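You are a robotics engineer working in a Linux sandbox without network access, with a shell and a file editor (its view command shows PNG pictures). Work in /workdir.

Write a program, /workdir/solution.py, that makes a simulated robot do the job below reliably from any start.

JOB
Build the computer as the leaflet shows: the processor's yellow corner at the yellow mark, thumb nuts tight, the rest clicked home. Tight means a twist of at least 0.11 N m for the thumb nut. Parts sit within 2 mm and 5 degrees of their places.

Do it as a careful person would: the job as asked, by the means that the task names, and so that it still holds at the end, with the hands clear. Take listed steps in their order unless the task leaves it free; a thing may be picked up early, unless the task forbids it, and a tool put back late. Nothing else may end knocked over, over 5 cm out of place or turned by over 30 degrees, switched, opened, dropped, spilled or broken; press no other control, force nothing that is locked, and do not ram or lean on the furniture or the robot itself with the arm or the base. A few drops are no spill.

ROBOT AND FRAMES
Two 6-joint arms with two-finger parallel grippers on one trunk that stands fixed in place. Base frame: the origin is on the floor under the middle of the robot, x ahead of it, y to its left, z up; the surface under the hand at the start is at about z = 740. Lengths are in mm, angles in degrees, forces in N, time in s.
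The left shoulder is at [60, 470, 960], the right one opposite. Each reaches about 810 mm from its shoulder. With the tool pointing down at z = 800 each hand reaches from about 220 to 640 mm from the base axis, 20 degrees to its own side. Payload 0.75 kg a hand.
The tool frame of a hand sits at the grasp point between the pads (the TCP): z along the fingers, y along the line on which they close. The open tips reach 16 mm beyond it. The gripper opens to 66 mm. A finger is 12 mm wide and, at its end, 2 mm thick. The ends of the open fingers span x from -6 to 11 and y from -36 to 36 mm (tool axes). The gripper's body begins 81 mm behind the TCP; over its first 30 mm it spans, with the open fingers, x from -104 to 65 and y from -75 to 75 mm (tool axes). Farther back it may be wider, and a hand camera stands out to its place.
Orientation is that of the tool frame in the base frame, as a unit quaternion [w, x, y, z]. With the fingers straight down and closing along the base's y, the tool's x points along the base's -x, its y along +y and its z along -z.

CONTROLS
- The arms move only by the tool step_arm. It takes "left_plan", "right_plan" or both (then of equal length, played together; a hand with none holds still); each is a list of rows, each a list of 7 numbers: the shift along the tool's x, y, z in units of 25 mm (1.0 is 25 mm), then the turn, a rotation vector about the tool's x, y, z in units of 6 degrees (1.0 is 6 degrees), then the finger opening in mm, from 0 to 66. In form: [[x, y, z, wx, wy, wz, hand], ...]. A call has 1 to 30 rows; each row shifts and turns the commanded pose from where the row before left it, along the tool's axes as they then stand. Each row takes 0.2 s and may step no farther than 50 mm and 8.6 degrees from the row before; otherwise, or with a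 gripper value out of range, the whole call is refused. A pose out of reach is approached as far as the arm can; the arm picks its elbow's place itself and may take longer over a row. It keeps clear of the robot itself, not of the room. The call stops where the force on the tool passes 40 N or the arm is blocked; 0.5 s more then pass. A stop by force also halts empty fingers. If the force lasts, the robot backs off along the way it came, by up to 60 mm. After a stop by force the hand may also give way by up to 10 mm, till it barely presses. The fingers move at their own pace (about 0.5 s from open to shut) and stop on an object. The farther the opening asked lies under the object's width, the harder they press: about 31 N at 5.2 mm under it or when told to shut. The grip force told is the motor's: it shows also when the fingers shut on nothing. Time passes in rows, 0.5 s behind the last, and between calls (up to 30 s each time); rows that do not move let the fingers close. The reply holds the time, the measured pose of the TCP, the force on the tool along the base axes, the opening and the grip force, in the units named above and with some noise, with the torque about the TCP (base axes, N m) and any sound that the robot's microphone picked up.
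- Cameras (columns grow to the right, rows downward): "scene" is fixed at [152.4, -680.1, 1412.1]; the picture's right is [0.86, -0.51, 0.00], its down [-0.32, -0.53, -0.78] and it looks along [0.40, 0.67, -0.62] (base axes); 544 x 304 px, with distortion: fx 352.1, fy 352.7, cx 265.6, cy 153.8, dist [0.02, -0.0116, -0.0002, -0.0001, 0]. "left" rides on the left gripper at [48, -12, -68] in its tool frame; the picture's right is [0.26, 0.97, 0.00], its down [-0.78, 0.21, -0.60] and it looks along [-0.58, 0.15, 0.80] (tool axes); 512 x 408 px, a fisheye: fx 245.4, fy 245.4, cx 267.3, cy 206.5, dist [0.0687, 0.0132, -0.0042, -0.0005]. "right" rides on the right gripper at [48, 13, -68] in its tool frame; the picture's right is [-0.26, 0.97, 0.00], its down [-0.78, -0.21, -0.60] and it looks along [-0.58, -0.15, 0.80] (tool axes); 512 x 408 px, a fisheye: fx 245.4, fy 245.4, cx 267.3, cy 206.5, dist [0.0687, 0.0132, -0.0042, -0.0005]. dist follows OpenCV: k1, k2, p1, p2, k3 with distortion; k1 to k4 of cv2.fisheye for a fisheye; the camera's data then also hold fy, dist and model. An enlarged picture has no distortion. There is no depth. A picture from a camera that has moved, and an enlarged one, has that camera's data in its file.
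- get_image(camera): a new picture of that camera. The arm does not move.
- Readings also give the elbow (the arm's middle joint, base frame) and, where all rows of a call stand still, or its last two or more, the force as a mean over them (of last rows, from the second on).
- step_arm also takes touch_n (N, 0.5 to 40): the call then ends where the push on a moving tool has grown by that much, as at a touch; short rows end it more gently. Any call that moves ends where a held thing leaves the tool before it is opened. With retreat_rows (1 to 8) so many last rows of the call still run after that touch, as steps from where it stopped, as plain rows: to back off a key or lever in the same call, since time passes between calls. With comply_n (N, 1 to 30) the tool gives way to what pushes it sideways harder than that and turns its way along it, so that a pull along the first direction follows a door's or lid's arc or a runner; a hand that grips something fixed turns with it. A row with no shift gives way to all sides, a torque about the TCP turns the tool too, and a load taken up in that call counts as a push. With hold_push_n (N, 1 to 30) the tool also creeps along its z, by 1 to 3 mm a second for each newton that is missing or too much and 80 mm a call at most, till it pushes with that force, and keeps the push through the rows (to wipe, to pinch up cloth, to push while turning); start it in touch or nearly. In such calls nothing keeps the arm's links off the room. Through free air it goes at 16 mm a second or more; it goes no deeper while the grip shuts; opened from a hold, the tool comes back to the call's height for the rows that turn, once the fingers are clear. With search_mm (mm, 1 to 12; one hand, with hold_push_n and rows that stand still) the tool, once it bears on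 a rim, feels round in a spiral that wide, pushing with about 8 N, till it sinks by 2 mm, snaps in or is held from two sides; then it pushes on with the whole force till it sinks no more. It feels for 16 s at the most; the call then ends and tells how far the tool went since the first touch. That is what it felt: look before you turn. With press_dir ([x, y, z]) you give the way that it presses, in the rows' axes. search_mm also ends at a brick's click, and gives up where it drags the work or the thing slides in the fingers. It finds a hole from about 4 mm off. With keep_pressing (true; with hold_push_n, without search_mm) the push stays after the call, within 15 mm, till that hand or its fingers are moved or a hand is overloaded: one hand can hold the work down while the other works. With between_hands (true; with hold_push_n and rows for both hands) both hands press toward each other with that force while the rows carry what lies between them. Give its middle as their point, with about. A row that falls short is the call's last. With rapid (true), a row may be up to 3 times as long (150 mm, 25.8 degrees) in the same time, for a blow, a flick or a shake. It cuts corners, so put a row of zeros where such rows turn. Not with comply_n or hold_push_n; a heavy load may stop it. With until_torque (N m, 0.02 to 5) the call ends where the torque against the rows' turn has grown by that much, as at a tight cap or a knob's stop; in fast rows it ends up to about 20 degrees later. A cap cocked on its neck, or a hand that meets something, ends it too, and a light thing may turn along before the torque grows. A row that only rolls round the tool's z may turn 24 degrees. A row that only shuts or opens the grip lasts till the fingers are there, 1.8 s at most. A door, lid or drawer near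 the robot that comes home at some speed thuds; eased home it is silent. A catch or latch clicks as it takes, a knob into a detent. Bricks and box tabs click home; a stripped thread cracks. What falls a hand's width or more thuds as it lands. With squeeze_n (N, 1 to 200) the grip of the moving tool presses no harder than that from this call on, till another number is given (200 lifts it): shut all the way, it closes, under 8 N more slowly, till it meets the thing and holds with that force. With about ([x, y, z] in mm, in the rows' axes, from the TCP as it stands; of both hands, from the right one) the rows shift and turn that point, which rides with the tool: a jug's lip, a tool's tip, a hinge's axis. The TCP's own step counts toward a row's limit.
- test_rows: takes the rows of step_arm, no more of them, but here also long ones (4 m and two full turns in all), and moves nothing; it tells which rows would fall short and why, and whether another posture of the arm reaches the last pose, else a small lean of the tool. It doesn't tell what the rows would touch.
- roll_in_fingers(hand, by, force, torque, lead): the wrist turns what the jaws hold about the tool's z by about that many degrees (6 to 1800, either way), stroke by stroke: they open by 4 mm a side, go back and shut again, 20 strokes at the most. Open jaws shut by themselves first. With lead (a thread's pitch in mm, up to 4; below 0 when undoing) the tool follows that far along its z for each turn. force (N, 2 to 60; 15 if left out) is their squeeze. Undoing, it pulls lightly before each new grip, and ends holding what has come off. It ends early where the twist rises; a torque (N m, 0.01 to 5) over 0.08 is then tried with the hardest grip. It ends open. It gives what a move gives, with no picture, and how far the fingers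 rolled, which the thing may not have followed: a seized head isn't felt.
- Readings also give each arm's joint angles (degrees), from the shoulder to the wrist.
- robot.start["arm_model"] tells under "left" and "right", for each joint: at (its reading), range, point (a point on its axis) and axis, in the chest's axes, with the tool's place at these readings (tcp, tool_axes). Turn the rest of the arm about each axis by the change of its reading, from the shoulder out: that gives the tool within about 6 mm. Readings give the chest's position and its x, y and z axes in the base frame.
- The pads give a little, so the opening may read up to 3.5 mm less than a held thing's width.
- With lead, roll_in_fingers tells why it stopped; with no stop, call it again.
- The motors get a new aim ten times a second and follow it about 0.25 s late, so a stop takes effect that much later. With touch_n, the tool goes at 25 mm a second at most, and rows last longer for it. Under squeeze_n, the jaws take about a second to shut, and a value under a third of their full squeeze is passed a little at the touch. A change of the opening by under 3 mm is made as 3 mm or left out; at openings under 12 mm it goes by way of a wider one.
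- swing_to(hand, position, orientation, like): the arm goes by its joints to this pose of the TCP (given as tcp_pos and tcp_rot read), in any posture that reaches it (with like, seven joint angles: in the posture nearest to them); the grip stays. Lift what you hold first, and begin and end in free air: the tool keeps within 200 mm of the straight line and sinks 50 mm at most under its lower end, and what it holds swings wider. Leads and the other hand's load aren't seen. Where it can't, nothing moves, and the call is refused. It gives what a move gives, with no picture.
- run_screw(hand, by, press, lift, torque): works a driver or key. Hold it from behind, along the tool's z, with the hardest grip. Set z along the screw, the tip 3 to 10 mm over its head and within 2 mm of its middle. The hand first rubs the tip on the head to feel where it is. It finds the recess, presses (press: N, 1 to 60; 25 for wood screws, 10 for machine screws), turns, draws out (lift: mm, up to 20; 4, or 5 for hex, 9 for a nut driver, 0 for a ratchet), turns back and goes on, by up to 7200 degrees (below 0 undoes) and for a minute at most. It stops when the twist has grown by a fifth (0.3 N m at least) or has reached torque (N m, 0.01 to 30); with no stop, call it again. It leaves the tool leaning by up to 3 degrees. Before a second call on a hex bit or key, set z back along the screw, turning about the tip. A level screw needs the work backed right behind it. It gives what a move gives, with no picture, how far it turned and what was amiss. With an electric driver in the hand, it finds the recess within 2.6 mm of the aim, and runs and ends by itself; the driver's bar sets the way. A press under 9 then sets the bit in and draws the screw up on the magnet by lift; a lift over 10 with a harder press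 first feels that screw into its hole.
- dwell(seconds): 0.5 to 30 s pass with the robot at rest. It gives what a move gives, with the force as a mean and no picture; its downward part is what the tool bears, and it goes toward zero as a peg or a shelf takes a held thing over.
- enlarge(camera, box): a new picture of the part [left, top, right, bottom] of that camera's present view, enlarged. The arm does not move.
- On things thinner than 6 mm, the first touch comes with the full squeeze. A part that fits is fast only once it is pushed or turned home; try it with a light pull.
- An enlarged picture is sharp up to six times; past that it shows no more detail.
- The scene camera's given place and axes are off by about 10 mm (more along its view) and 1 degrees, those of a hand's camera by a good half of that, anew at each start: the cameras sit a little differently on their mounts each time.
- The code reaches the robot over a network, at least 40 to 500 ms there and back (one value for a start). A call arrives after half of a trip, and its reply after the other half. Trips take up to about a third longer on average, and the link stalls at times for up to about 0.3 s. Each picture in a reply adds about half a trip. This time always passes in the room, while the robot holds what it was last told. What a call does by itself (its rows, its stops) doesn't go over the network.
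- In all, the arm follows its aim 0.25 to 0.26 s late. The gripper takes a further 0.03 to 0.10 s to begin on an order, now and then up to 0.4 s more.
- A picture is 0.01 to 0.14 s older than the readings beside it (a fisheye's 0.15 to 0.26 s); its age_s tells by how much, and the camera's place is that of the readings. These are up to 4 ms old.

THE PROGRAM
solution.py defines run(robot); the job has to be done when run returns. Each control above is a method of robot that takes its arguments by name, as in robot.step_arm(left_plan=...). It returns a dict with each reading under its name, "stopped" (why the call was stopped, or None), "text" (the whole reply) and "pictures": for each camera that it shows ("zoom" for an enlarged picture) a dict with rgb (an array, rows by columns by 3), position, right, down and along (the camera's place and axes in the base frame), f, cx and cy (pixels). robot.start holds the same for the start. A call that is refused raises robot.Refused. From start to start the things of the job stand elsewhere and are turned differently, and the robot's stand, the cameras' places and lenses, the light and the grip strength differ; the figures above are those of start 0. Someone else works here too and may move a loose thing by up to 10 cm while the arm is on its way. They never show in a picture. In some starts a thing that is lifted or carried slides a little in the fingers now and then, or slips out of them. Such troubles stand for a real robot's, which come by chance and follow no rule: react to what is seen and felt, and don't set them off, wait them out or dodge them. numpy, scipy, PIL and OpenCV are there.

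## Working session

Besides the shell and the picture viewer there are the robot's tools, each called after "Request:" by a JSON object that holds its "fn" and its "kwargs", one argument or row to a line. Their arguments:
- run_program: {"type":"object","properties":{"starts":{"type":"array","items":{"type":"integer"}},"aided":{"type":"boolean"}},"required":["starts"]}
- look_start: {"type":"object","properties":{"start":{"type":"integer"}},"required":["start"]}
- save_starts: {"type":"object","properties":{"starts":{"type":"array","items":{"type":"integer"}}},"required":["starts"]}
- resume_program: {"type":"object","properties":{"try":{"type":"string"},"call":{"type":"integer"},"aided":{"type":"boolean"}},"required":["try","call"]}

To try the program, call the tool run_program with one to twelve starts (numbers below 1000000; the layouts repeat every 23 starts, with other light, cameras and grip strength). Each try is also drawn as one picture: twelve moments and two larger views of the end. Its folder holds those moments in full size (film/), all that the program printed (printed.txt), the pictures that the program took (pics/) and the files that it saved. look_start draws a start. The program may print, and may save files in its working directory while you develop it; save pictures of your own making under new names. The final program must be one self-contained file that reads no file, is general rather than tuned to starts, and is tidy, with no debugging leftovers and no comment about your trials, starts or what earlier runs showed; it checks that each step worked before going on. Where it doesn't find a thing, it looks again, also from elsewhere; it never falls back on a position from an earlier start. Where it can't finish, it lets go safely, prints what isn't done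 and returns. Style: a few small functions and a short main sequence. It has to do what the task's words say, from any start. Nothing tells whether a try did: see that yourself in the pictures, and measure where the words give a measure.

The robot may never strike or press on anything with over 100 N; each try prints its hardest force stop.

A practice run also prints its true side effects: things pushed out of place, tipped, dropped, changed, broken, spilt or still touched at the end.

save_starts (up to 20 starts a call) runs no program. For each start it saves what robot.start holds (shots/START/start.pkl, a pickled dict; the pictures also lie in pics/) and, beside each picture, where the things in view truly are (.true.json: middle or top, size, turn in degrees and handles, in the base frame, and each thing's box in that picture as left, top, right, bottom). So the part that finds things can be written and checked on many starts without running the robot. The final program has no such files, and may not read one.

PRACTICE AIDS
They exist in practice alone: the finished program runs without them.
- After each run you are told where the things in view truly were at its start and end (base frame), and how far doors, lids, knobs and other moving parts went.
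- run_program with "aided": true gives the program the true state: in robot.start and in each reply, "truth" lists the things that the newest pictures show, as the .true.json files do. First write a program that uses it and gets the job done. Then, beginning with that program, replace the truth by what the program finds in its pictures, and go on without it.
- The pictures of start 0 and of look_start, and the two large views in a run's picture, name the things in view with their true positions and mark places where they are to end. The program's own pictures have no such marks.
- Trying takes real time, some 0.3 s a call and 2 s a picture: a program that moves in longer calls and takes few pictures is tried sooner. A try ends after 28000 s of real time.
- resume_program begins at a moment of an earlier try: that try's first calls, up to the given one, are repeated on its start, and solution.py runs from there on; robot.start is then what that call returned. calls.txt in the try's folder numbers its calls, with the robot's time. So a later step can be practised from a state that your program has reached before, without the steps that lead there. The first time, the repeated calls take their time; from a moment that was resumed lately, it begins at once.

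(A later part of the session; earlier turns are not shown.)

```bash
cd /workdir/dev; cat src/e_arm.py src/f_scene.py
```

```text
# ---------------------------------------------------------------- arm control

KIT_AT = np.array([500.0, -20, 748])
STIFFNESS = np.array([1050, 3800, 4500, 700, 1200, 400])
EYES = {'left': twist([47.7, -12.2, -68.2, -31.1, -24.05, 72.35]), 'right': twist([47.7, 12.7, -68.3, -25.72, -33.42, 100.78])}
OPEN = 66
# The errors of an arm's readings: joint offsets, flex of shoulder and elbow, place of the base, play in the joints.
OFFSET, FLEX, BASE, PLAY = slice(0, 6), slice(6, 8), slice(8, 11), slice(11, 17)
PLAY_SIZE = np.array([0.08, 0.08, 0.08, 0.15, 0.15, 0.15])
HAND_BALLS = np.array([(0, 0, -150, 45), (-65, 0, -118, 45), (0, 48, -92, 36), (0, -48, -92, 36), (0, 0, -92, 40), (48, 0, -72, 24),
                       (0, 35, -50, 30), (0, -35, -50, 30), (0, 25, -10, 26), (0, -25, -10, 26)])
CLOUD = np.vstack([np.zeros(3), np.random.default_rng(0).normal(size=(2000, 3))])
RADII = np.r_[np.full(7, 50), np.full(7, 42), HAND_BALLS[:, 3]]


class Trouble(Exception):
    """A step did not go as it should."""


class Arm:
    """One arm: its readings, the joint angles it is told, and what pictures have taught about its errors."""

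    def __init__(self, robot, side):
        self.robot, self.side, self.eye = robot, side, EYES[side]
        self.errors = np.r_[np.zeros(8), -KIT_AT, np.zeros(6)]
        self.doubt = np.diag(np.r_[1.5, 1.2, 1.5, 2.5, 2.5, 2.5, 1, 1, 15, 15, 1, PLAY_SIZE] ** 2)
        self.edges = np.zeros((2, 6))
        self.opening, self.held, self.grasp, self.aim, self.clicked = OPEN, None, None, None, False
        self.q = None
        self.read(robot.start)
        self.aim = self.q + self.slack(self.q).mean(0)
        self.sample = robot.start['pictures'][side]

    def read(self, reply):
        side = self.side
        w, *v = reply[side + '_tcp_rot']
        q = np.delete(reply[side + '_joint angles'], 2) * SIGNS[side]
        self.refine(q, frame(reply[side + '_tcp_pos'], Rotation.from_quat([*v, w]).as_matrix()))
        self.force, self.moment = np.array(reply[side + '_force']), np.array(reply[side + '_moment'])
        self.width = reply[side + '_grip_width']

    def refine(self, q, tool):
        """Take in joint readings, sharpened by the finer reading of the tool's pose."""
        J = jacobian(self.side, q)
        q = q + np.linalg.solve(J.T @ J + 2 * np.eye(6), J.T @ gap(tool, forward(self.side, q)))
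        if self.q is not None:
            keep = np.ones(17)
            keep[PLAY] = np.exp(-np.abs(q - self.q) / 6 - 0.05)
            self.errors, self.doubt = self.errors * keep, self.doubt * np.outer(keep, keep)
            self.doubt[PLAY, PLAY] += np.diag((1 - keep[PLAY] ** 2) * PLAY_SIZE ** 2)
        self.q = q

    def levers(self, q):
        """The lever (m) that a weight at the tool has on each joint."""
        return -np.degrees(jacobian(self.side, q)[2]) / 1000

    def joint_errors(self, q):
        """The matrix that turns the errors into angles at the joints."""
        M = np.zeros((6, 17))
        M[:, OFFSET] = M[:, PLAY] = np.eye(6)
        M[1:3, FLEX] = np.diag(self.levers(q)[1:3] - [0.5, 0.3])
        return M

    def true(self, q):
        return shifted(forward(self.side, q + self.joint_errors(q) @ self.errors), self.errors[BASE])

    @property
    def tool(self):
        return self.true(self.q)

    @property
    def shoulder(self):
        return SHOULDER[self.side] + self.errors[BASE]

    def solve(self, T, near=None):
        """The joint readings at which the tool truly stands at T."""
        q = inverse(self.side, shifted(T, -self.errors[BASE]), near)
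        return q - self.joint_errors(q) @ self.errors

    def margin(self, T):
        """How many degrees the tightest joint has to spare at one or many poses."""
        T = shifted(T, -self.errors[BASE])
        q = bent_down(self.side, T)
        stretched, q = q[..., 2] < LOWEST[2], q - self.errors[OFFSET]
        spare = np.minimum(np.minimum(q - LOWEST, HIGHEST - q).min(-1), q[..., 4] - 8)
        at_trunk = np.linalg.norm((T @ [-30, 0, -170, 1])[..., :2], axis=-1) < 230
        return np.where(stretched | at_trunk, -99.0, spare)

    def sensitivity(self):
        H = jacobian(self.side, self.q) @ self.joint_errors(self.q)
        H[:3, BASE] = np.eye(3)
        return H

    def learn(self, tool, doubt):
        """Kalman update from a sighting of the tool's true pose."""
        H = self.sensitivity()
        gain = self.doubt @ H.T @ np.linalg.inv(H @ self.doubt @ H.T + doubt)
        self.errors = self.errors + gain @ gap(tool, self.tool)
        self.doubt = self.doubt - gain @ H @ self.doubt

    def bodies(self, q=None):
        tool = self.tool if q is None else self.true(q)
        return [Body(shape, tool @ frame(Y * s * self.width / 2)) for shape, s in zip(FINGERS, (1, -1))] + [Body(PALM, tool)]

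    def balls(self, q):
        """The middles of the balls that cover the arm."""
        frames = chain(self.side, q + self.joint_errors(q) @ self.errors)
        shoulder, elbow, wrist = (frames[k][:3, 3] for k in (0, 2, 3))
        return np.vstack([np.linspace(shoulder, elbow, 7), np.linspace(elbow, wrist, 7),
                          apply(frames[-1], HAND_BALLS[:, :3])]) + self.errors[BASE]

    def slack(self, q):
        """How far the command must lead each joint to move it down and up its scale, against weight and friction."""
        lever = self.levers(q)
        sag = -lever * [0, 2.35, 1.4, 3.5, 3, 0]
        if self.held:
            sag = sag + self.bear(apply(inv(self.grasp.pose), self.held.shape.middle), self.held.kind.weight * Z, q)
        friction = np.array([0.25, 0.21 + abs(lever[1]), 0.35, 0.15, 0.17, 0.3])
        return np.array([sag - friction, sag + friction]) + self.edges

    def call(self, control, **arguments):
        reply = getattr(self.robot, control)(**arguments)
        self.read(reply)
        for line in reply['text'].splitlines():
            if line.startswith('heard') and ('snap' in line or 'pop' in line):
                self.clicked = line.rfind('snap') > line.rfind('pop')
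        if self.held:
            self.held.pose = self.tool @ inv(self.grasp.pose)
        return reply

    def swing(self, aim):
        T = forward(self.side, aim)
        *v, w = Rotation.from_matrix(T[:3, :3]).as_quat()
        self.call('swing_to', hand=self.side, position=T[:3, 3].tolist(), orientation=[w, *v],
                  like=np.insert(aim * SIGNS[self.side], 2, 0).tolist())
        self.aim, self.edges = aim, 0.6 * self.edges

    def send(self, aims, **options):
        """Play commanded joint angles as rows."""
        rows, last = [], self.aim
        for aim in aims:
            aim = np.clip(aim, LOWEST - [4, 3, 8, 9, 4, 4], HIGHEST + [4, 0.9, 6, 9, 5, 4])
            d = gap(forward(self.side, aim), forward(self.side, last))
            count = int(max(np.linalg.norm(d[:3]) / 42, np.linalg.norm(d[3:]) / 7.5, np.abs(aim - last).max() / 12)) + 1
            steps = np.linspace(last, aim, count + 1)
            for a, b in zip(steps, steps[1:]):
                d = untwist(inv(forward(self.side, a)) @ forward(self.side, b))
                rows.append((b, [*(d / [25, 25, 25, 6, 6, 6]).round(6).tolist(), float(self.opening)]))
            last = aim
        for start in range(0, len(rows), 30):
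            some = rows[start:start + 30]
            reply = self.call('step_arm', **{self.side + '_plan': [row for _, row in some]}, **options)
            self.aim = some[-1][0]
            if reply['stopped']:
                self.aim = self.q + self.slack(self.q).mean(0)
                raise Trouble('the %s arm stopped: %s' % (self.side, reply['stopped']))

    def follow(self, path, free=True, opening=None, **options):
        """Move through joint readings, leading each joint by its slack; in free air, learn that slack."""
        lead, last, aims, heading_ = self.aim - self.q, self.q, [], np.zeros(6)
        if opening is not None:
            self.opening, aims = opening, [self.aim]
        for q in path:
            lead = np.clip(lead + 10 * (q - last), *self.slack(q))
            heading_ = np.clip(heading_ + q - last, -0.3, 0.3)
            aims.append(q + lead)
            last = q
        before = self.q
        self.send(aims, **options)
        if free:
            self.learn_slack(heading_ * (np.abs(self.q - before) > 0.15))

    def learn_slack(self, moved):
        beyond = self.aim - self.q - self.slack(self.q)
        at_edge = [(moved < -0.1) | (beyond[0] < 0), (moved > 0.1) | (beyond[1] > 0)]
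        self.edges = np.clip(self.edges + 0.35 * beyond * at_edge, -0.8, 0.8)
        self.edges[:, 3:] = self.edges[:, 3:].mean(0)

    def line(self, start, goal, pace):
        """Joint readings along a straight line, `pace` mm apart and closer toward the end."""
        d = gap(goal, start)
        count = int(max(np.linalg.norm(d[:3]), 4 * np.linalg.norm(d[3:])) / pace) + 1
        shares = np.r_[np.arange(1, count) / count, 1 - 0.4 / count, 1 - 0.12 / count, 1]
        path = [self.q]
        for share in shares:
            path.append(self.solve(between(start, goal, share), path[-1]))
        return path[1:]

    def move(self, goal, pace=10, free=True):
        self.follow(self.line(self.tool, goal, pace), free)

    def nudge(self, goal, point, free=True):
        """Bring a point of the tool to its goal by a pure shift of the command, which leaves the wrist calm."""
        tool, J = self.tool, jacobian(self.side, self.q)
        J[:3] += np.cross(np.radians(J[3:].T), tool[:3, :3] @ point).T
        miss = np.r_[apply(goal, point) - apply(tool, point), gap(goal, tool)[3:]]
        band, per_mm = self.slack(self.q), np.linalg.inv(jacobian(self.side, self.aim))[:, :3]
        shift, before = np.zeros(3), self.q
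        for size in (5, 2, 0.7, 0.25):
            shifts = shift + size * CLOUD
            lead = np.clip(self.aim - self.q, *band) + shifts @ per_mm.T
            left = miss - (lead - np.clip(lead, *band)) @ J.T
            shift = shifts[(((left / [0.3, 0.3, 1, 1, 1, 1]) ** 2).sum(1) + (shifts ** 2).sum(1) / 150).argmin()]
        self.send([inverse(self.side, shifted(forward(self.side, self.aim), shift), self.aim)])
        if free:
            self.learn_slack(self.q - before)

    def miss(self, goal, point):
        return apply(goal, point) - apply(self.tool, point)

    def settle(self, goal, point=PINCH, within=(0.6, 1.5, 0.9), tries=6):
        """Correct the tool until a point of it is close enough to its goal: sideways, in height and in angle."""
        for _ in range(tries):
            miss, askew = self.miss(goal, point), np.abs(gap(goal, self.tool)[3:]).max()
            if askew > within[2] or miss[2] > within[1] or np.linalg.norm(miss) > 5:
                self.follow([self.solve(goal, self.q)] * 2)
            elif np.hypot(*miss[:2]) > within[0] or miss[2] < -within[1]:
                self.nudge(goal, point)
            else:
                return True
        return False

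    def lower(self, goal, point, entry):
        """Creep straight down to a pose, or until something bears the tool; tells the height that is left.

        The last of the way before the height `entry` is only taken when the point is well in line.
        """
        stuck = waited = 0
        while stuck < 3 and self.miss(goal, point)[2] < -0.4:
            *aside, height = -self.miss(goal, point)
            wait = entry + 0.5 < height < entry + 3 and np.hypot(*aside) > 0.7 and waited < 3
            step = 0.2 if wait else min(2.5, max(1.6, height - entry - 2.2)) if height > entry else 2.5
            self.nudge(shifted(goal, max(height - step, -0.8) * Z), point, free=height - step > entry + 0.5)
            waited += wait
            stuck = stuck + 1 if not wait and height + self.miss(goal, point)[2] < 0.4 else 0
        return -self.miss(goal, point)[2]

    def grip(self, opening, squeeze=200):
        self.opening = float(np.clip(opening, 0, OPEN))
        self.send([self.aim], squeeze_n=squeeze)

    def bear(self, point, force, q):
        """The lead of each joint that makes a point of the tool push with a force."""
        lever = self.true(q)[:3, :3] @ point
        J = jacobian(self.side, q)
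        return (np.degrees(J[:3]).T @ force + J[3:].T @ np.cross(lever, force)) / STIFFNESS

    def press(self, point, force, rows=4):
        """Push a point of the tool with a force from where it stands, and wait for it to give."""
        sag = self.slack(self.q)
        lead = self.bear(point, force, self.q)
        lead = lead + sag.mean(0) + np.clip(lead, *(sag - sag.mean(0)))
        self.send(list(np.linspace(self.aim, self.q + lead, rows + 1)[1:]) + [self.q + lead])

    def relax(self, point):
        """Ease a push off without pulling."""
        self.press(point, -2.5 * Z, 3)


# ---------------------------------------------------------------- the scene as the robot knows it

FLOOR = np.diag([0.02, 0.02, 0.02, 0.004, 0.004, 0.004])


class Scene:
    """The bench, the parts and both arms, kept in line with the hand cameras' pictures."""

    def __init__(self, robot):
        self.robot = robot
        self.bench, self.leaflet = Body(BENCH, frame()), Body(LEAFLET, frame())
        self.parts = [Part(kind, home) for kind in KINDS.values() for home in kind.homes]
        self.arms = [Arm(robot, side) for side in SHOULDER]

    def other(self, arm):
        return self.arms[arm is self.arms[0]]

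    def named(self, name):
        return [part for part in self.parts if part.kind.name == name]

    def hands(self):
        return [body for arm in self.arms for body in arm.bodies()]

    def things(self):
        return [self.bench, self.leaflet] + [part for part in self.parts if part.seen]

    def marks(self, without=()):
        return [self.bench] + [part for part in self.parts if part.sure and part not in without]

    def pictures(self, arm, point=None, radius=None):
        """The whole view of a hand's camera at rest, and an enlarged one of a ball round a point."""
        arm.call('dwell', seconds=0.5)
        wide, found = Shot(arm.sample, arm.tool @ arm.eye), []
        if point is not None and wide.inside(wide.project(point), 20):
            half = np.clip(wide.f[0] * radius / np.linalg.norm(point - wide.pose[:3, 3]), 40, 130)
            middle = np.clip(wide.project(point), half, wide.size - half)
            reply = self.robot.enlarge(camera=arm.side, box=[int(v) for v in (*(middle - half), *(middle + half))])
            found = [reply['pictures']['zoom']]
        found.insert(0, self.robot.get_image(camera=arm.side)['pictures'][arm.side])
        return [Shot(picture, wide.pose) for picture in found]

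    def locate(self, arm, shots, marks=None, search=True):
        """Find the camera among the things whose places are sure, and learn the arm's errors from that."""
        marks = marks or self.marks()
        others = self.hands() + [body for body in self.things() if body not in marks]
        for widen in (1.3, 3) if search else (1.3,):
            H, tool = arm.sensitivity(), arm.tool
            spread = widen * np.linalg.cholesky(H @ arm.doubt @ H.T + np.diag([1, 1, 1, 0.1, 0.1, 0.1]))
            fit = Fit(shots, marks, others, frame(tool[:3, 3]), spread, search)
            if fit.score > 0.45 and fit.count > 60:
                arm.learn(inv(fit.move) @ tool, 4 * fit.doubt + FLOOR)
                break
        for shot in shots:
            shot.pose, shot.hands = arm.tool @ arm.eye, self.hands()
        if arm.held:
            arm.held.pose = arm.tool @ inv(arm.grasp.pose)
        return fit.score > 0.45

    def look(self, arm, point=None, radius=45, without=(), close=None):
        """Take a whole picture and an enlarged one; the things in `close` have the last word on the camera's place."""
        shots = self.pictures(arm, point, radius)
        self.locate(arm, shots[:1], self.marks(without))
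        if len(shots) > 1:
            shots[1].pose = shots[0].pose
            self.locate(arm, shots, close or self.marks(without), search=False)
        return shots

    def track_build(self, shots, spread=3):
        """The plate slides on the mat when it is pushed: follow it with all that is on it."""
        build = [part for part in self.parts if part.fitted]
        others = self.hands() + [body for body in self.things() if body not in build]
        fit = Fit(shots, build, others, frame(build[0].middle), spread * np.array([1, 1, 0.02, 0.01, 0.01, 0.4]))
        for part in build if fit.good else ():
            part.pose = fit.move @ part.pose
        say('build', fit.score, fit.change)
        return fit.good

    def calibrate_eye(self, arm, shots):
        """Find where the camera sits on its hand from the outline of the open fingers."""
        for spread in ([5, 5, 6, 0.4, 0.4, 0.4], [3, 3, 4, 0.3, 0.3, 0.3]):
            for shot in shots:
                shot.pose = arm.tool @ arm.eye
            fit = Fit(shots, arm.bodies()[:2], [], shots[0].pose, spread)
            arm.eye = inv(arm.tool) @ inv(fit.move) @ shots[0].pose

    def find_kit(self, shots):
        """Shift the kit under the first pictures until its colours match them."""
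        xs, ys = np.meshgrid(np.arange(-200, 200, 14.0), np.arange(-440, 440, 14.0))
        eye = np.array([0, 0, 5000.0])
        rays = unit(np.c_[xs.ravel(), ys.ravel(), np.zeros(xs.size)] - eye)
        depth, _, _, colour = cast([self.bench] + self.parts, eye, rays)
        points, model = eye + rays * depth[:, None], hue(colour)
        shifts = np.array([(x, y, 0) for x in range(-120, 121, 10) for y in range(-180, 181, 10)], float)
        total = np.zeros(len(shifts))
        for shot in shots:
            pixels = shot.project(points + shifts[:, None])
            seen = lookup(cv2.GaussianBlur(shot.rgb, (0, 0), 4), pixels)
            w = (shot.inside(pixels) & (seen.max(-1) > 55))[..., None]
            a, b = (w * (v - (w * v).sum(1, keepdims=True) / (1 + w.sum(1, keepdims=True))) for v in (hue(seen), model))
            total += (a * b).sum((1, 2)) / np.sqrt(((a * a).sum((1, 2)) + 3) * ((b * b).sum((1, 2)) + 3))
        for arm in self.arms:
            arm.errors[BASE] -= shifts[total.argmax()]

    def fit(self, part, shots, spread, at=None):
        others = self.hands() + [body for body in self.things() if body is not part]
        return Fit(shots, [part], others, frame(part.middle if at is None else at), spread)

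    def measure(self, part, shots, prior, at=None):
        """Correct a part's pose from one camera's shots, which tell its distance poorly.

        `prior` is the covariance of its error about a point; returns the fit and what is left of that.
        """
        base = frame(part.middle if at is None else at)
        fit = self.fit(part, shots, 1.5 * np.linalg.cholesky(prior), base[:3, 3])
        if not fit.good:
            return fit, prior
        sight = np.r_[unit(part.middle - shots[0].pose[:3, 3]), 0, 0, 0]
        gain = prior @ np.linalg.inv(prior + 4 * fit.doubt + 3 * FLOOR + 6 * np.outer(sight, sight))
        part.pose = base @ twist(gain @ fit.change) @ inv(base) @ part.pose
        return fit, prior - gain @ prior

    def measure_held(self, arm, views):
        """Measure how a part sits in the fingers, from the shots of one or two cameras."""
        tool = arm.tool
        arm.grasp.square()
        for slip in (1, 3):
            arm.held.pose, good = tool @ inv(arm.grasp.pose), False
            axes = np.kron(np.eye(2), tool[:3, :3]) * [1.5 * slip, 0.6, 1.5 * slip, 0.8, 2.5 * slip, 0.8]
            doubt = axes @ axes.T
            for shots in views:
                fit, doubt = self.measure(arm.held, shots, doubt, apply(tool, PINCH))
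                good |= fit.good and fit.score > 0.5
                snap('held %.2f' % fit.score, shots)
            if good:
                arm.grasp.pose = inv(arm.held.pose) @ tool
                break
        arm.held.pose = tool @ inv(arm.grasp.pose)
        return good
```

```bash
cd /workdir/dev; cat src/f_search.py src/g_plan.py
```

```text
# ---------------------------------------------------------------- finding loose parts by their colours

RESTS = rot(np.array([0 * X, 0 * X, 90 * X, -90 * X, 90 * Y, -90 * Y]))
CELL, CORNER = 3, np.array([-222, -450])


def likeness(seen, meant):
    """How much tones look like those that are meant, from 0 to 1; hue matters most, then its depth, least the shade."""
    shade = (seen - meant).mean(-1, keepdims=True)
    off, tint = seen - meant - shade, meant - meant.mean(-1, keepdims=True)
    depth, along = np.linalg.norm(tint, axis=-1), (off * unit(tint)).sum(-1)
    across = (off ** 2).sum(-1) - along ** 2
    return np.nan_to_num(np.exp(-(along / (0.16 + 0.4 * depth)) ** 2 - across / (0.16 + 0.2 * depth) ** 2 - shade[..., 0] ** 2))


class Evidence:
    """How much more each spot of a shot looks like each colour of a kind of part than like the known things."""

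    def __init__(self, shot, kind, things):
        self.shot, self.kind, self.step = shot, kind, 3
        rgb = cv2.blur(shot.rgb, (3, 3))[1::3, 1::3].astype(np.float32)
        pixels = np.dstack(np.indices(rgb.shape[:2])[::-1]) * 3.0 + 1
        depth, index, _, colour = cast(things + shot.hands, shot.pose[:3, 3], shot.rays(pixels.reshape(-1, 2)))
        self.depth, colour = np.where(shot.inside(pixels), depth.reshape(rgb.shape[:2]), 0), colour.reshape(rgb.shape)
        plain = (index.reshape(rgb.shape[:2]) < len(things)) & (colour.max(-1) > 60) & (self.depth > 0)
        tones = tone(rgb * (np.median(colour[plain] / (rgb[plain] + 1), axis=0) if plain.sum() > 300 else 1))
        colour[np.isnan(colour[..., 0])] = WOOD
        usual = np.max([likeness(tones, np.roll(tone(colour), d, (0, 1))) for d in ((0, 0), (0, 1), (1, 0), (0, -1), (-1, 0))], 0)
        like = np.array([likeness(tones, tone(c)) for c in kind.palette])
        self.maps = 0.7 * like + 0.3 * like.max(0) - np.maximum(usual, 0.3)

    def spots(self, points):
        """Row and column of some points, and whether they are in plain view."""
        pixels = self.shot.project(points)
        column, row = np.moveaxis(np.clip(pixels // 3, 0, np.array(self.depth.shape[::-1]) - 1).astype(int), -1, 0)
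        far = np.linalg.norm(points - self.shot.pose[:3, 3], axis=-1)
        return row, column, self.shot.inside(pixels) & (far < self.depth[row, column] + 8)

    def weigh(self, poses):
        """For each pose: the evidence under the part's outline, and that outline's area, as shares of its surface."""
        points, normals, colours = self.kind.dots
        eyes = np.einsum('nji,nj->ni', poses[:, :3, :3], self.shot.pose[:3, 3] - poses[:, :3, 3])
        facing = np.maximum((unit(eyes[:, None] - points) * normals).sum(-1), 0) / len(points)
        row, column, seen = self.spots(points @ poses[:, :3, :3].swapaxes(1, 2) + poses[:, None, :3, 3])
        return np.array([(facing * seen * self.maps[colours, row, column]).sum(1), (facing * seen).sum(1)])


def presence(views, pose):
    """The mean evidence for a part at a pose: clearly above zero if it is there."""
    evidence, area = sum((view.weigh(pose[None])[:, 0] for view in views), np.zeros(2))
    return evidence / (area + 0.03)


def relief(things):
    """The height of the known things over a grid."""
    grid = np.moveaxis(np.indices((140, 301)), 0, -1) * CELL + CORNER
    eye = np.array([0, 0, 9000.0])
    rays = unit(np.c_[grid.reshape(-1, 2), np.zeros(grid.size // 2)] - eye)
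    height = np.nan_to_num(eye[2] + rays[:, 2] * cast(things, eye, rays)[0], neginf=-8)
    return np.dstack([grid, height.reshape(grid.shape[:2])])


def rested(kind, ground, places, turns):
    """Poses with the part's middle over some places, let down till they touch; and how far each stands off the ground."""
    points = (kind.hull - kind.shape.middle) @ turns.swapaxes(1, 2)
    cells = np.clip(((points[..., :2] + places[:, None] - CORNER) / CELL).round(), 0, np.array(ground.shape[:2]) - 1).astype(int)
    above = points[..., 2] - ground[cells[..., 0], cells[..., 1], 2]
    poses = np.tile(np.eye(4), (len(turns), 1, 1))
    poses[:, :3, :3], poses[:, :3, 3] = turns, np.c_[places, -above.min(1)] - turns @ kind.shape.middle
    return poses, above.mean(1) - above.min(1)


def blobs(views, kind, ground):
    """The places where the shots agree best that there is something of a part's colours."""
    total = np.zeros(ground.shape[:2], np.float32)
    for view, height in product(views, (0.5, 1)):
        row, column, seen = view.spots(ground + height * min(kind.shape.middle * 2 - 2 * kind.shape.low.min(0)) * Z)
        total += seen * np.maximum(view.maps.max(0)[row, column], -0.15)
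    total = cv2.GaussianBlur(total, (0, 0), kind.shape.radius / 4 / CELL)
    peaks = (total == cv2.dilate(total, np.ones((9, 9)))) & (total > max(0.03, 0.3 * total.max()))
    return ground[peaks][np.argsort(-total[peaks])[:4], :2]


def search(views, kind, ground, place):
    """The resting pose near a place that explains the shots best."""
    rng, count = np.random.default_rng(0), 1500
    places = place + rng.normal(size=(count, 2)) * kind.shape.radius / 4
    turns = rot(np.outer(rng.uniform(0, 360, count), Z)) @ RESTS[rng.integers(len(RESTS), size=count)]
    for size in (1, 1, 0.6, 0.4, 0.25, 0.15, 0):
        poses, height = rested(kind, ground, places, turns)
        evidence, area = sum(view.weigh(poses) for view in views)
        score = evidence - area.mean() * (0.012 * height - 0.01 * turns[:, 2, 2])
        best = np.argsort(-score)[:30 if size > 0.5 else 8]
        parents = np.r_[best, rng.choice(best, 300)]
        scatter = size * rng.normal(size=(len(parents), 5)) * (np.arange(len(parents)) >= len(best))[:, None]
        places, turns = places[parents] + 3 * scatter[:, :2], rot(scatter[:, 2:] * [7, 7, 10]) @ turns[parents]
    return score[best[0]], poses[best[0]]


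def spot(scene, part, shots, anywhere=True):
    """Look for a part in some shots, first where it is thought to be; tells whether it shows."""
    things = [thing for thing in scene.things() if thing is not part]
    views = [Evidence(shot, part.kind, things) for shot in shots]
    before = presence(views, part.pose) if part.seen else -1
    if before < -0.15 and anywhere:
        ground = relief(things)
        found = [search(views, part.kind, ground, place) for place in blobs(views, part.kind, ground)]
        pose = max(found, key=lambda option: option[0])[1] if found else part.pose
        if presence(views, pose) > 0:
            part.pose, part.seen, part.sure = pose, True, False
            return presence(views, pose)
    return before


# ---------------------------------------------------------------- planning

TIP_SKIN, ROOT_SKIN, PALM_SKIN = Shape(FINGER[:1]).skin(4), Shape(FINGER[1:]).skin(10), PALM.skin(12)
BALL = unit([(x, y, z) for x in (-1, 0, 1) for y in (-1, 0, 1) for z in (-1, 0, 1) if x or y or z])


def hand_skin(arm, opening):
    """Points on a hand in the tool frame, and the room that each of them wants."""
    fingers = [(skin + Y * opening / 2) * [1, s, 1] for skin in (TIP_SKIN, ROOT_SKIN) for s in (1, -1)]
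    camera = apply(EYES[arm.side], 10.5 * BALL - 11 * Z)
    points = np.vstack(fingers + [camera, PALM_SKIN])
    return points, np.interp(points[:, 2], [-100, -60, 0], [5, 3.5, 0])


def room(scene, arm, tool, opening, moved=None):
    """The room that a hand has to spare at a pose, with some parts put at other poses."""
    points, wanted = hand_skin(arm, opening)
    points, moved = apply(tool, points), moved or {}
    bodies = [scene.bench, scene.leaflet] + [Body(p.shape, moved.get(p, p.pose)) for p in scene.parts if p.seen or p in moved]
    return min((body.distance(points) - wanted).min() for body in bodies)


def headroom(scene, arm, tool):
    """The room round a hand and its load on the way somewhere."""
    points = hand_skin(arm, arm.width)[0][::3]
    if arm.held:
        points = np.vstack([points, apply(inv(arm.grasp.pose), arm.held.kind.skin)])
    points = apply(tool, points)
    bodies = [scene.bench, scene.leaflet] + [p for p in scene.parts if p.seen and p is not arm.held]
    return min(body.distance(points).min() for body in bodies)


def gape(grasp):
    """How far to open the fingers round a part."""
    return min(OPEN, grasp.width + 11)


def reach_cost(arm, tools, spare=0):
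    """What it costs to work at one or many poses: infinite out of reach, and more near the joints' limits."""
    margin = np.minimum(arm.margin(tools), arm.margin(shifted(tools, 25 * Z)) + 2)
    return np.where(margin > 0, 3 * np.exp((spare - np.maximum(margin, 0)) / 2.5), np.inf)


def room_cost(scene, arm, part, pose, grasp):
    spare = np.inf
    for lift, opening in ((0, gape(grasp)), (14, gape(grasp)), (0, grasp.width + 1)):
        moved = {part: pose if opening > grasp.width + 1 else shifted(pose, -999 * Z)}
        spare = min(spare, room(scene, arm, shifted(pose @ grasp.pose, lift * Z), opening, moved))
        if spare <= 0:
            return np.inf
    return 2 * np.exp(-spare)


def elbow_room(scene, arm, q, other_q=None):
    """The room between an arm and the other one."""
    other = scene.other(arm)
    balls = other.balls(other.q if other_q is None else other_q)
    return (np.linalg.norm(arm.balls(q)[:, None] - balls, axis=2) - RADII - RADII[:, None]).min()


def travel(scene, arm, goal, shoo=True):
    """Carry a hand to a pose, high enough to clear everything."""
    start = arm.tool
    for height in np.arange(min(start[2, 3], goal[2, 3]), 330, 15):
        high = [shifted(T, Z * max(0, height - T[2, 3])) for T in (start, goal)]
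        ends = arm.solve(high[0], arm.q), arm.solve(high[1])
        count = int(max(np.abs(ends[1] - ends[0]).max() / 7, np.linalg.norm(gap(*high)[:3]) / 30)) + 2
        across = list(np.linspace(*ends, count))
        if all(headroom(scene, arm, arm.true(q)) > 24 for q in across):
            break
    down = [arm.solve(between(high[1], goal, s), ends[1]) for s in np.linspace(0, 1, int((high[1] - goal)[2, 3] / 15) + 2)]
    if shoo and min(elbow_room(scene, arm, q) for q in across + down) < 25:
        park(scene, scene.other(arm))
    if high[0][2, 3] > start[2, 3] + 1:
        arm.follow(arm.line(start, high[0], 15)[:-2])
    arm.swing(arm.q + arm.slack(arm.q).mean(0))
    if min(abs(q[4]) for q in across) < 12:
        for q in across[4::5] + across[-1:]:
            arm.swing(q + arm.slack(q).mean(0))
        across = []
    arm.follow(across + down)


def park(scene, arm):
    side = np.sign(SHOULDER[arm.side][1])
    travel(scene, arm, frame(arm.shoulder + [230, -60 * side, 20], aimed(-15 * side, 0)), shoo=False)


def viewpoint(arm, point, azimuth, tilt, roll, distance):
    """The tool pose from which a hand's camera sees a point just past the fingers."""
    R = aimed(azimuth, tilt, roll) @ rot(18 * Y)
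    return frame(point - distance * aimed(azimuth, tilt)[:, 2] - R @ arm.eye[:3, 3], R)


def visible(scene, camera, points, other, q, without):
    """The share of some points that a camera can see past the other arm, at these joint angles, and the parts."""
    rays, far = unit(points - camera), np.linalg.norm(points - camera, axis=1)
    bodies = other.bodies(q) + [scene.bench, scene.leaflet] + [p for p in scene.parts if p.seen and p not in without]
    balls = other.balls(q)[:16] - camera
    along = np.clip(rays @ balls.T, 0, far[:, None])
    hidden = ((balls ** 2).sum(1) - 2 * along * (rays @ balls.T) + along ** 2 < RADII[:16] ** 2).any(1)
    return np.mean((cast(bodies, camera, rays)[0] > far - 1) & ~hidden)


def watch(scene, arm, part, pose, tool, start):
    """Take a free hand to where it sees a part well at a pose, out of the way of the other hand's trip there."""
    points, point = apply(pose, part.kind.skin[::max(1, len(part.kind.skin) // 60)]), apply(pose, part.shape.middle)
    other = scene.other(arm)
    q, closing = other.solve(tool), heading(tool[:3, 1])
    trip = [q, other.solve(start), *np.linspace(*(other.solve(shifted(T, 60 * Z)) for T in (tool, start)), 5)]
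    options = []
    for azimuth, tilt, roll, distance in product(range(-180, 180, 15), (25, 38, 50, 60), (0, 180), (170, 220, 280, 340)):
        tool = viewpoint(arm, point, azimuth, tilt, roll, distance + part.shape.radius / 2)
        if arm.margin(tool) > 4 and all(elbow_room(scene, arm, arm.solve(tool), at) > 35 for at in trip):
            options.append((distance / 400 + np.sin(np.radians(azimuth - closing)) ** 2 + abs(tilt - 48) / 40
                            + np.abs(arm.solve(tool) - arm.q).max() / 400, tool))
    best = np.inf, None
    for cost, tool in sorted(options, key=lambda option: option[0]):
        if cost < best[0] and headroom(scene, arm, tool) > 28:
            cost += 3 * (1 - visible(scene, (tool @ arm.eye)[:3, 3], points, other, q, [part]))
            best = min(best, (cost, tool), key=lambda option: option[0])
    arm.opening = OPEN
    travel(scene, arm, best[1])
    build = [other for other in scene.parts if other.fitted]
    shots = scene.pictures(arm)
    scene.locate(arm, shots, scene.marks(build))
    scene.track_build(shots)
    snap('post', scene.look(arm, point, part.shape.radius + 25))


class Carry:
    """The best hand and grasp for taking a part from one pose to another, or to one that is like it."""

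    def __init__(self, scene, part, start, goal, force=0, limit=np.inf):
        self.cost, kind = limit, part.kind
        ends = np.array([goal @ frame(R=rot(Z * turn)) for turn in kind.turns])
        costs = np.array([[reach_cost(arm, end @ kind.tools, force / 10) for end in ends] for arm in scene.arms])
        costs += [[reach_cost(arm, start @ kind.tools) + kind.costs] for arm in scene.arms]
        costs += np.abs(wrap(np.array(kind.turns)))[:, None] / 900
        rooms = {}
        for flat in costs.argsort(axis=None)[:3000]:
            a, e, g = np.unravel_index(flat, costs.shape)
            cost, arm, grasp = costs[a, e, g], scene.arms[a], kind.grasps[g]
            if cost >= self.cost or len(rooms) > 500:
                break
            for pose in (ends[e], start):
                key = a, ((pose @ grasp.pose).round(1) + 0.0).tobytes()
                if key not in rooms and cost < self.cost:
                    rooms[key] = room_cost(scene, arm, part, pose, grasp)
                cost += rooms.get(key, 0)
            if cost < self.cost:
                self.cost, self.arm, self.grasp, self.end = cost, arm, grasp, ends[e]
```

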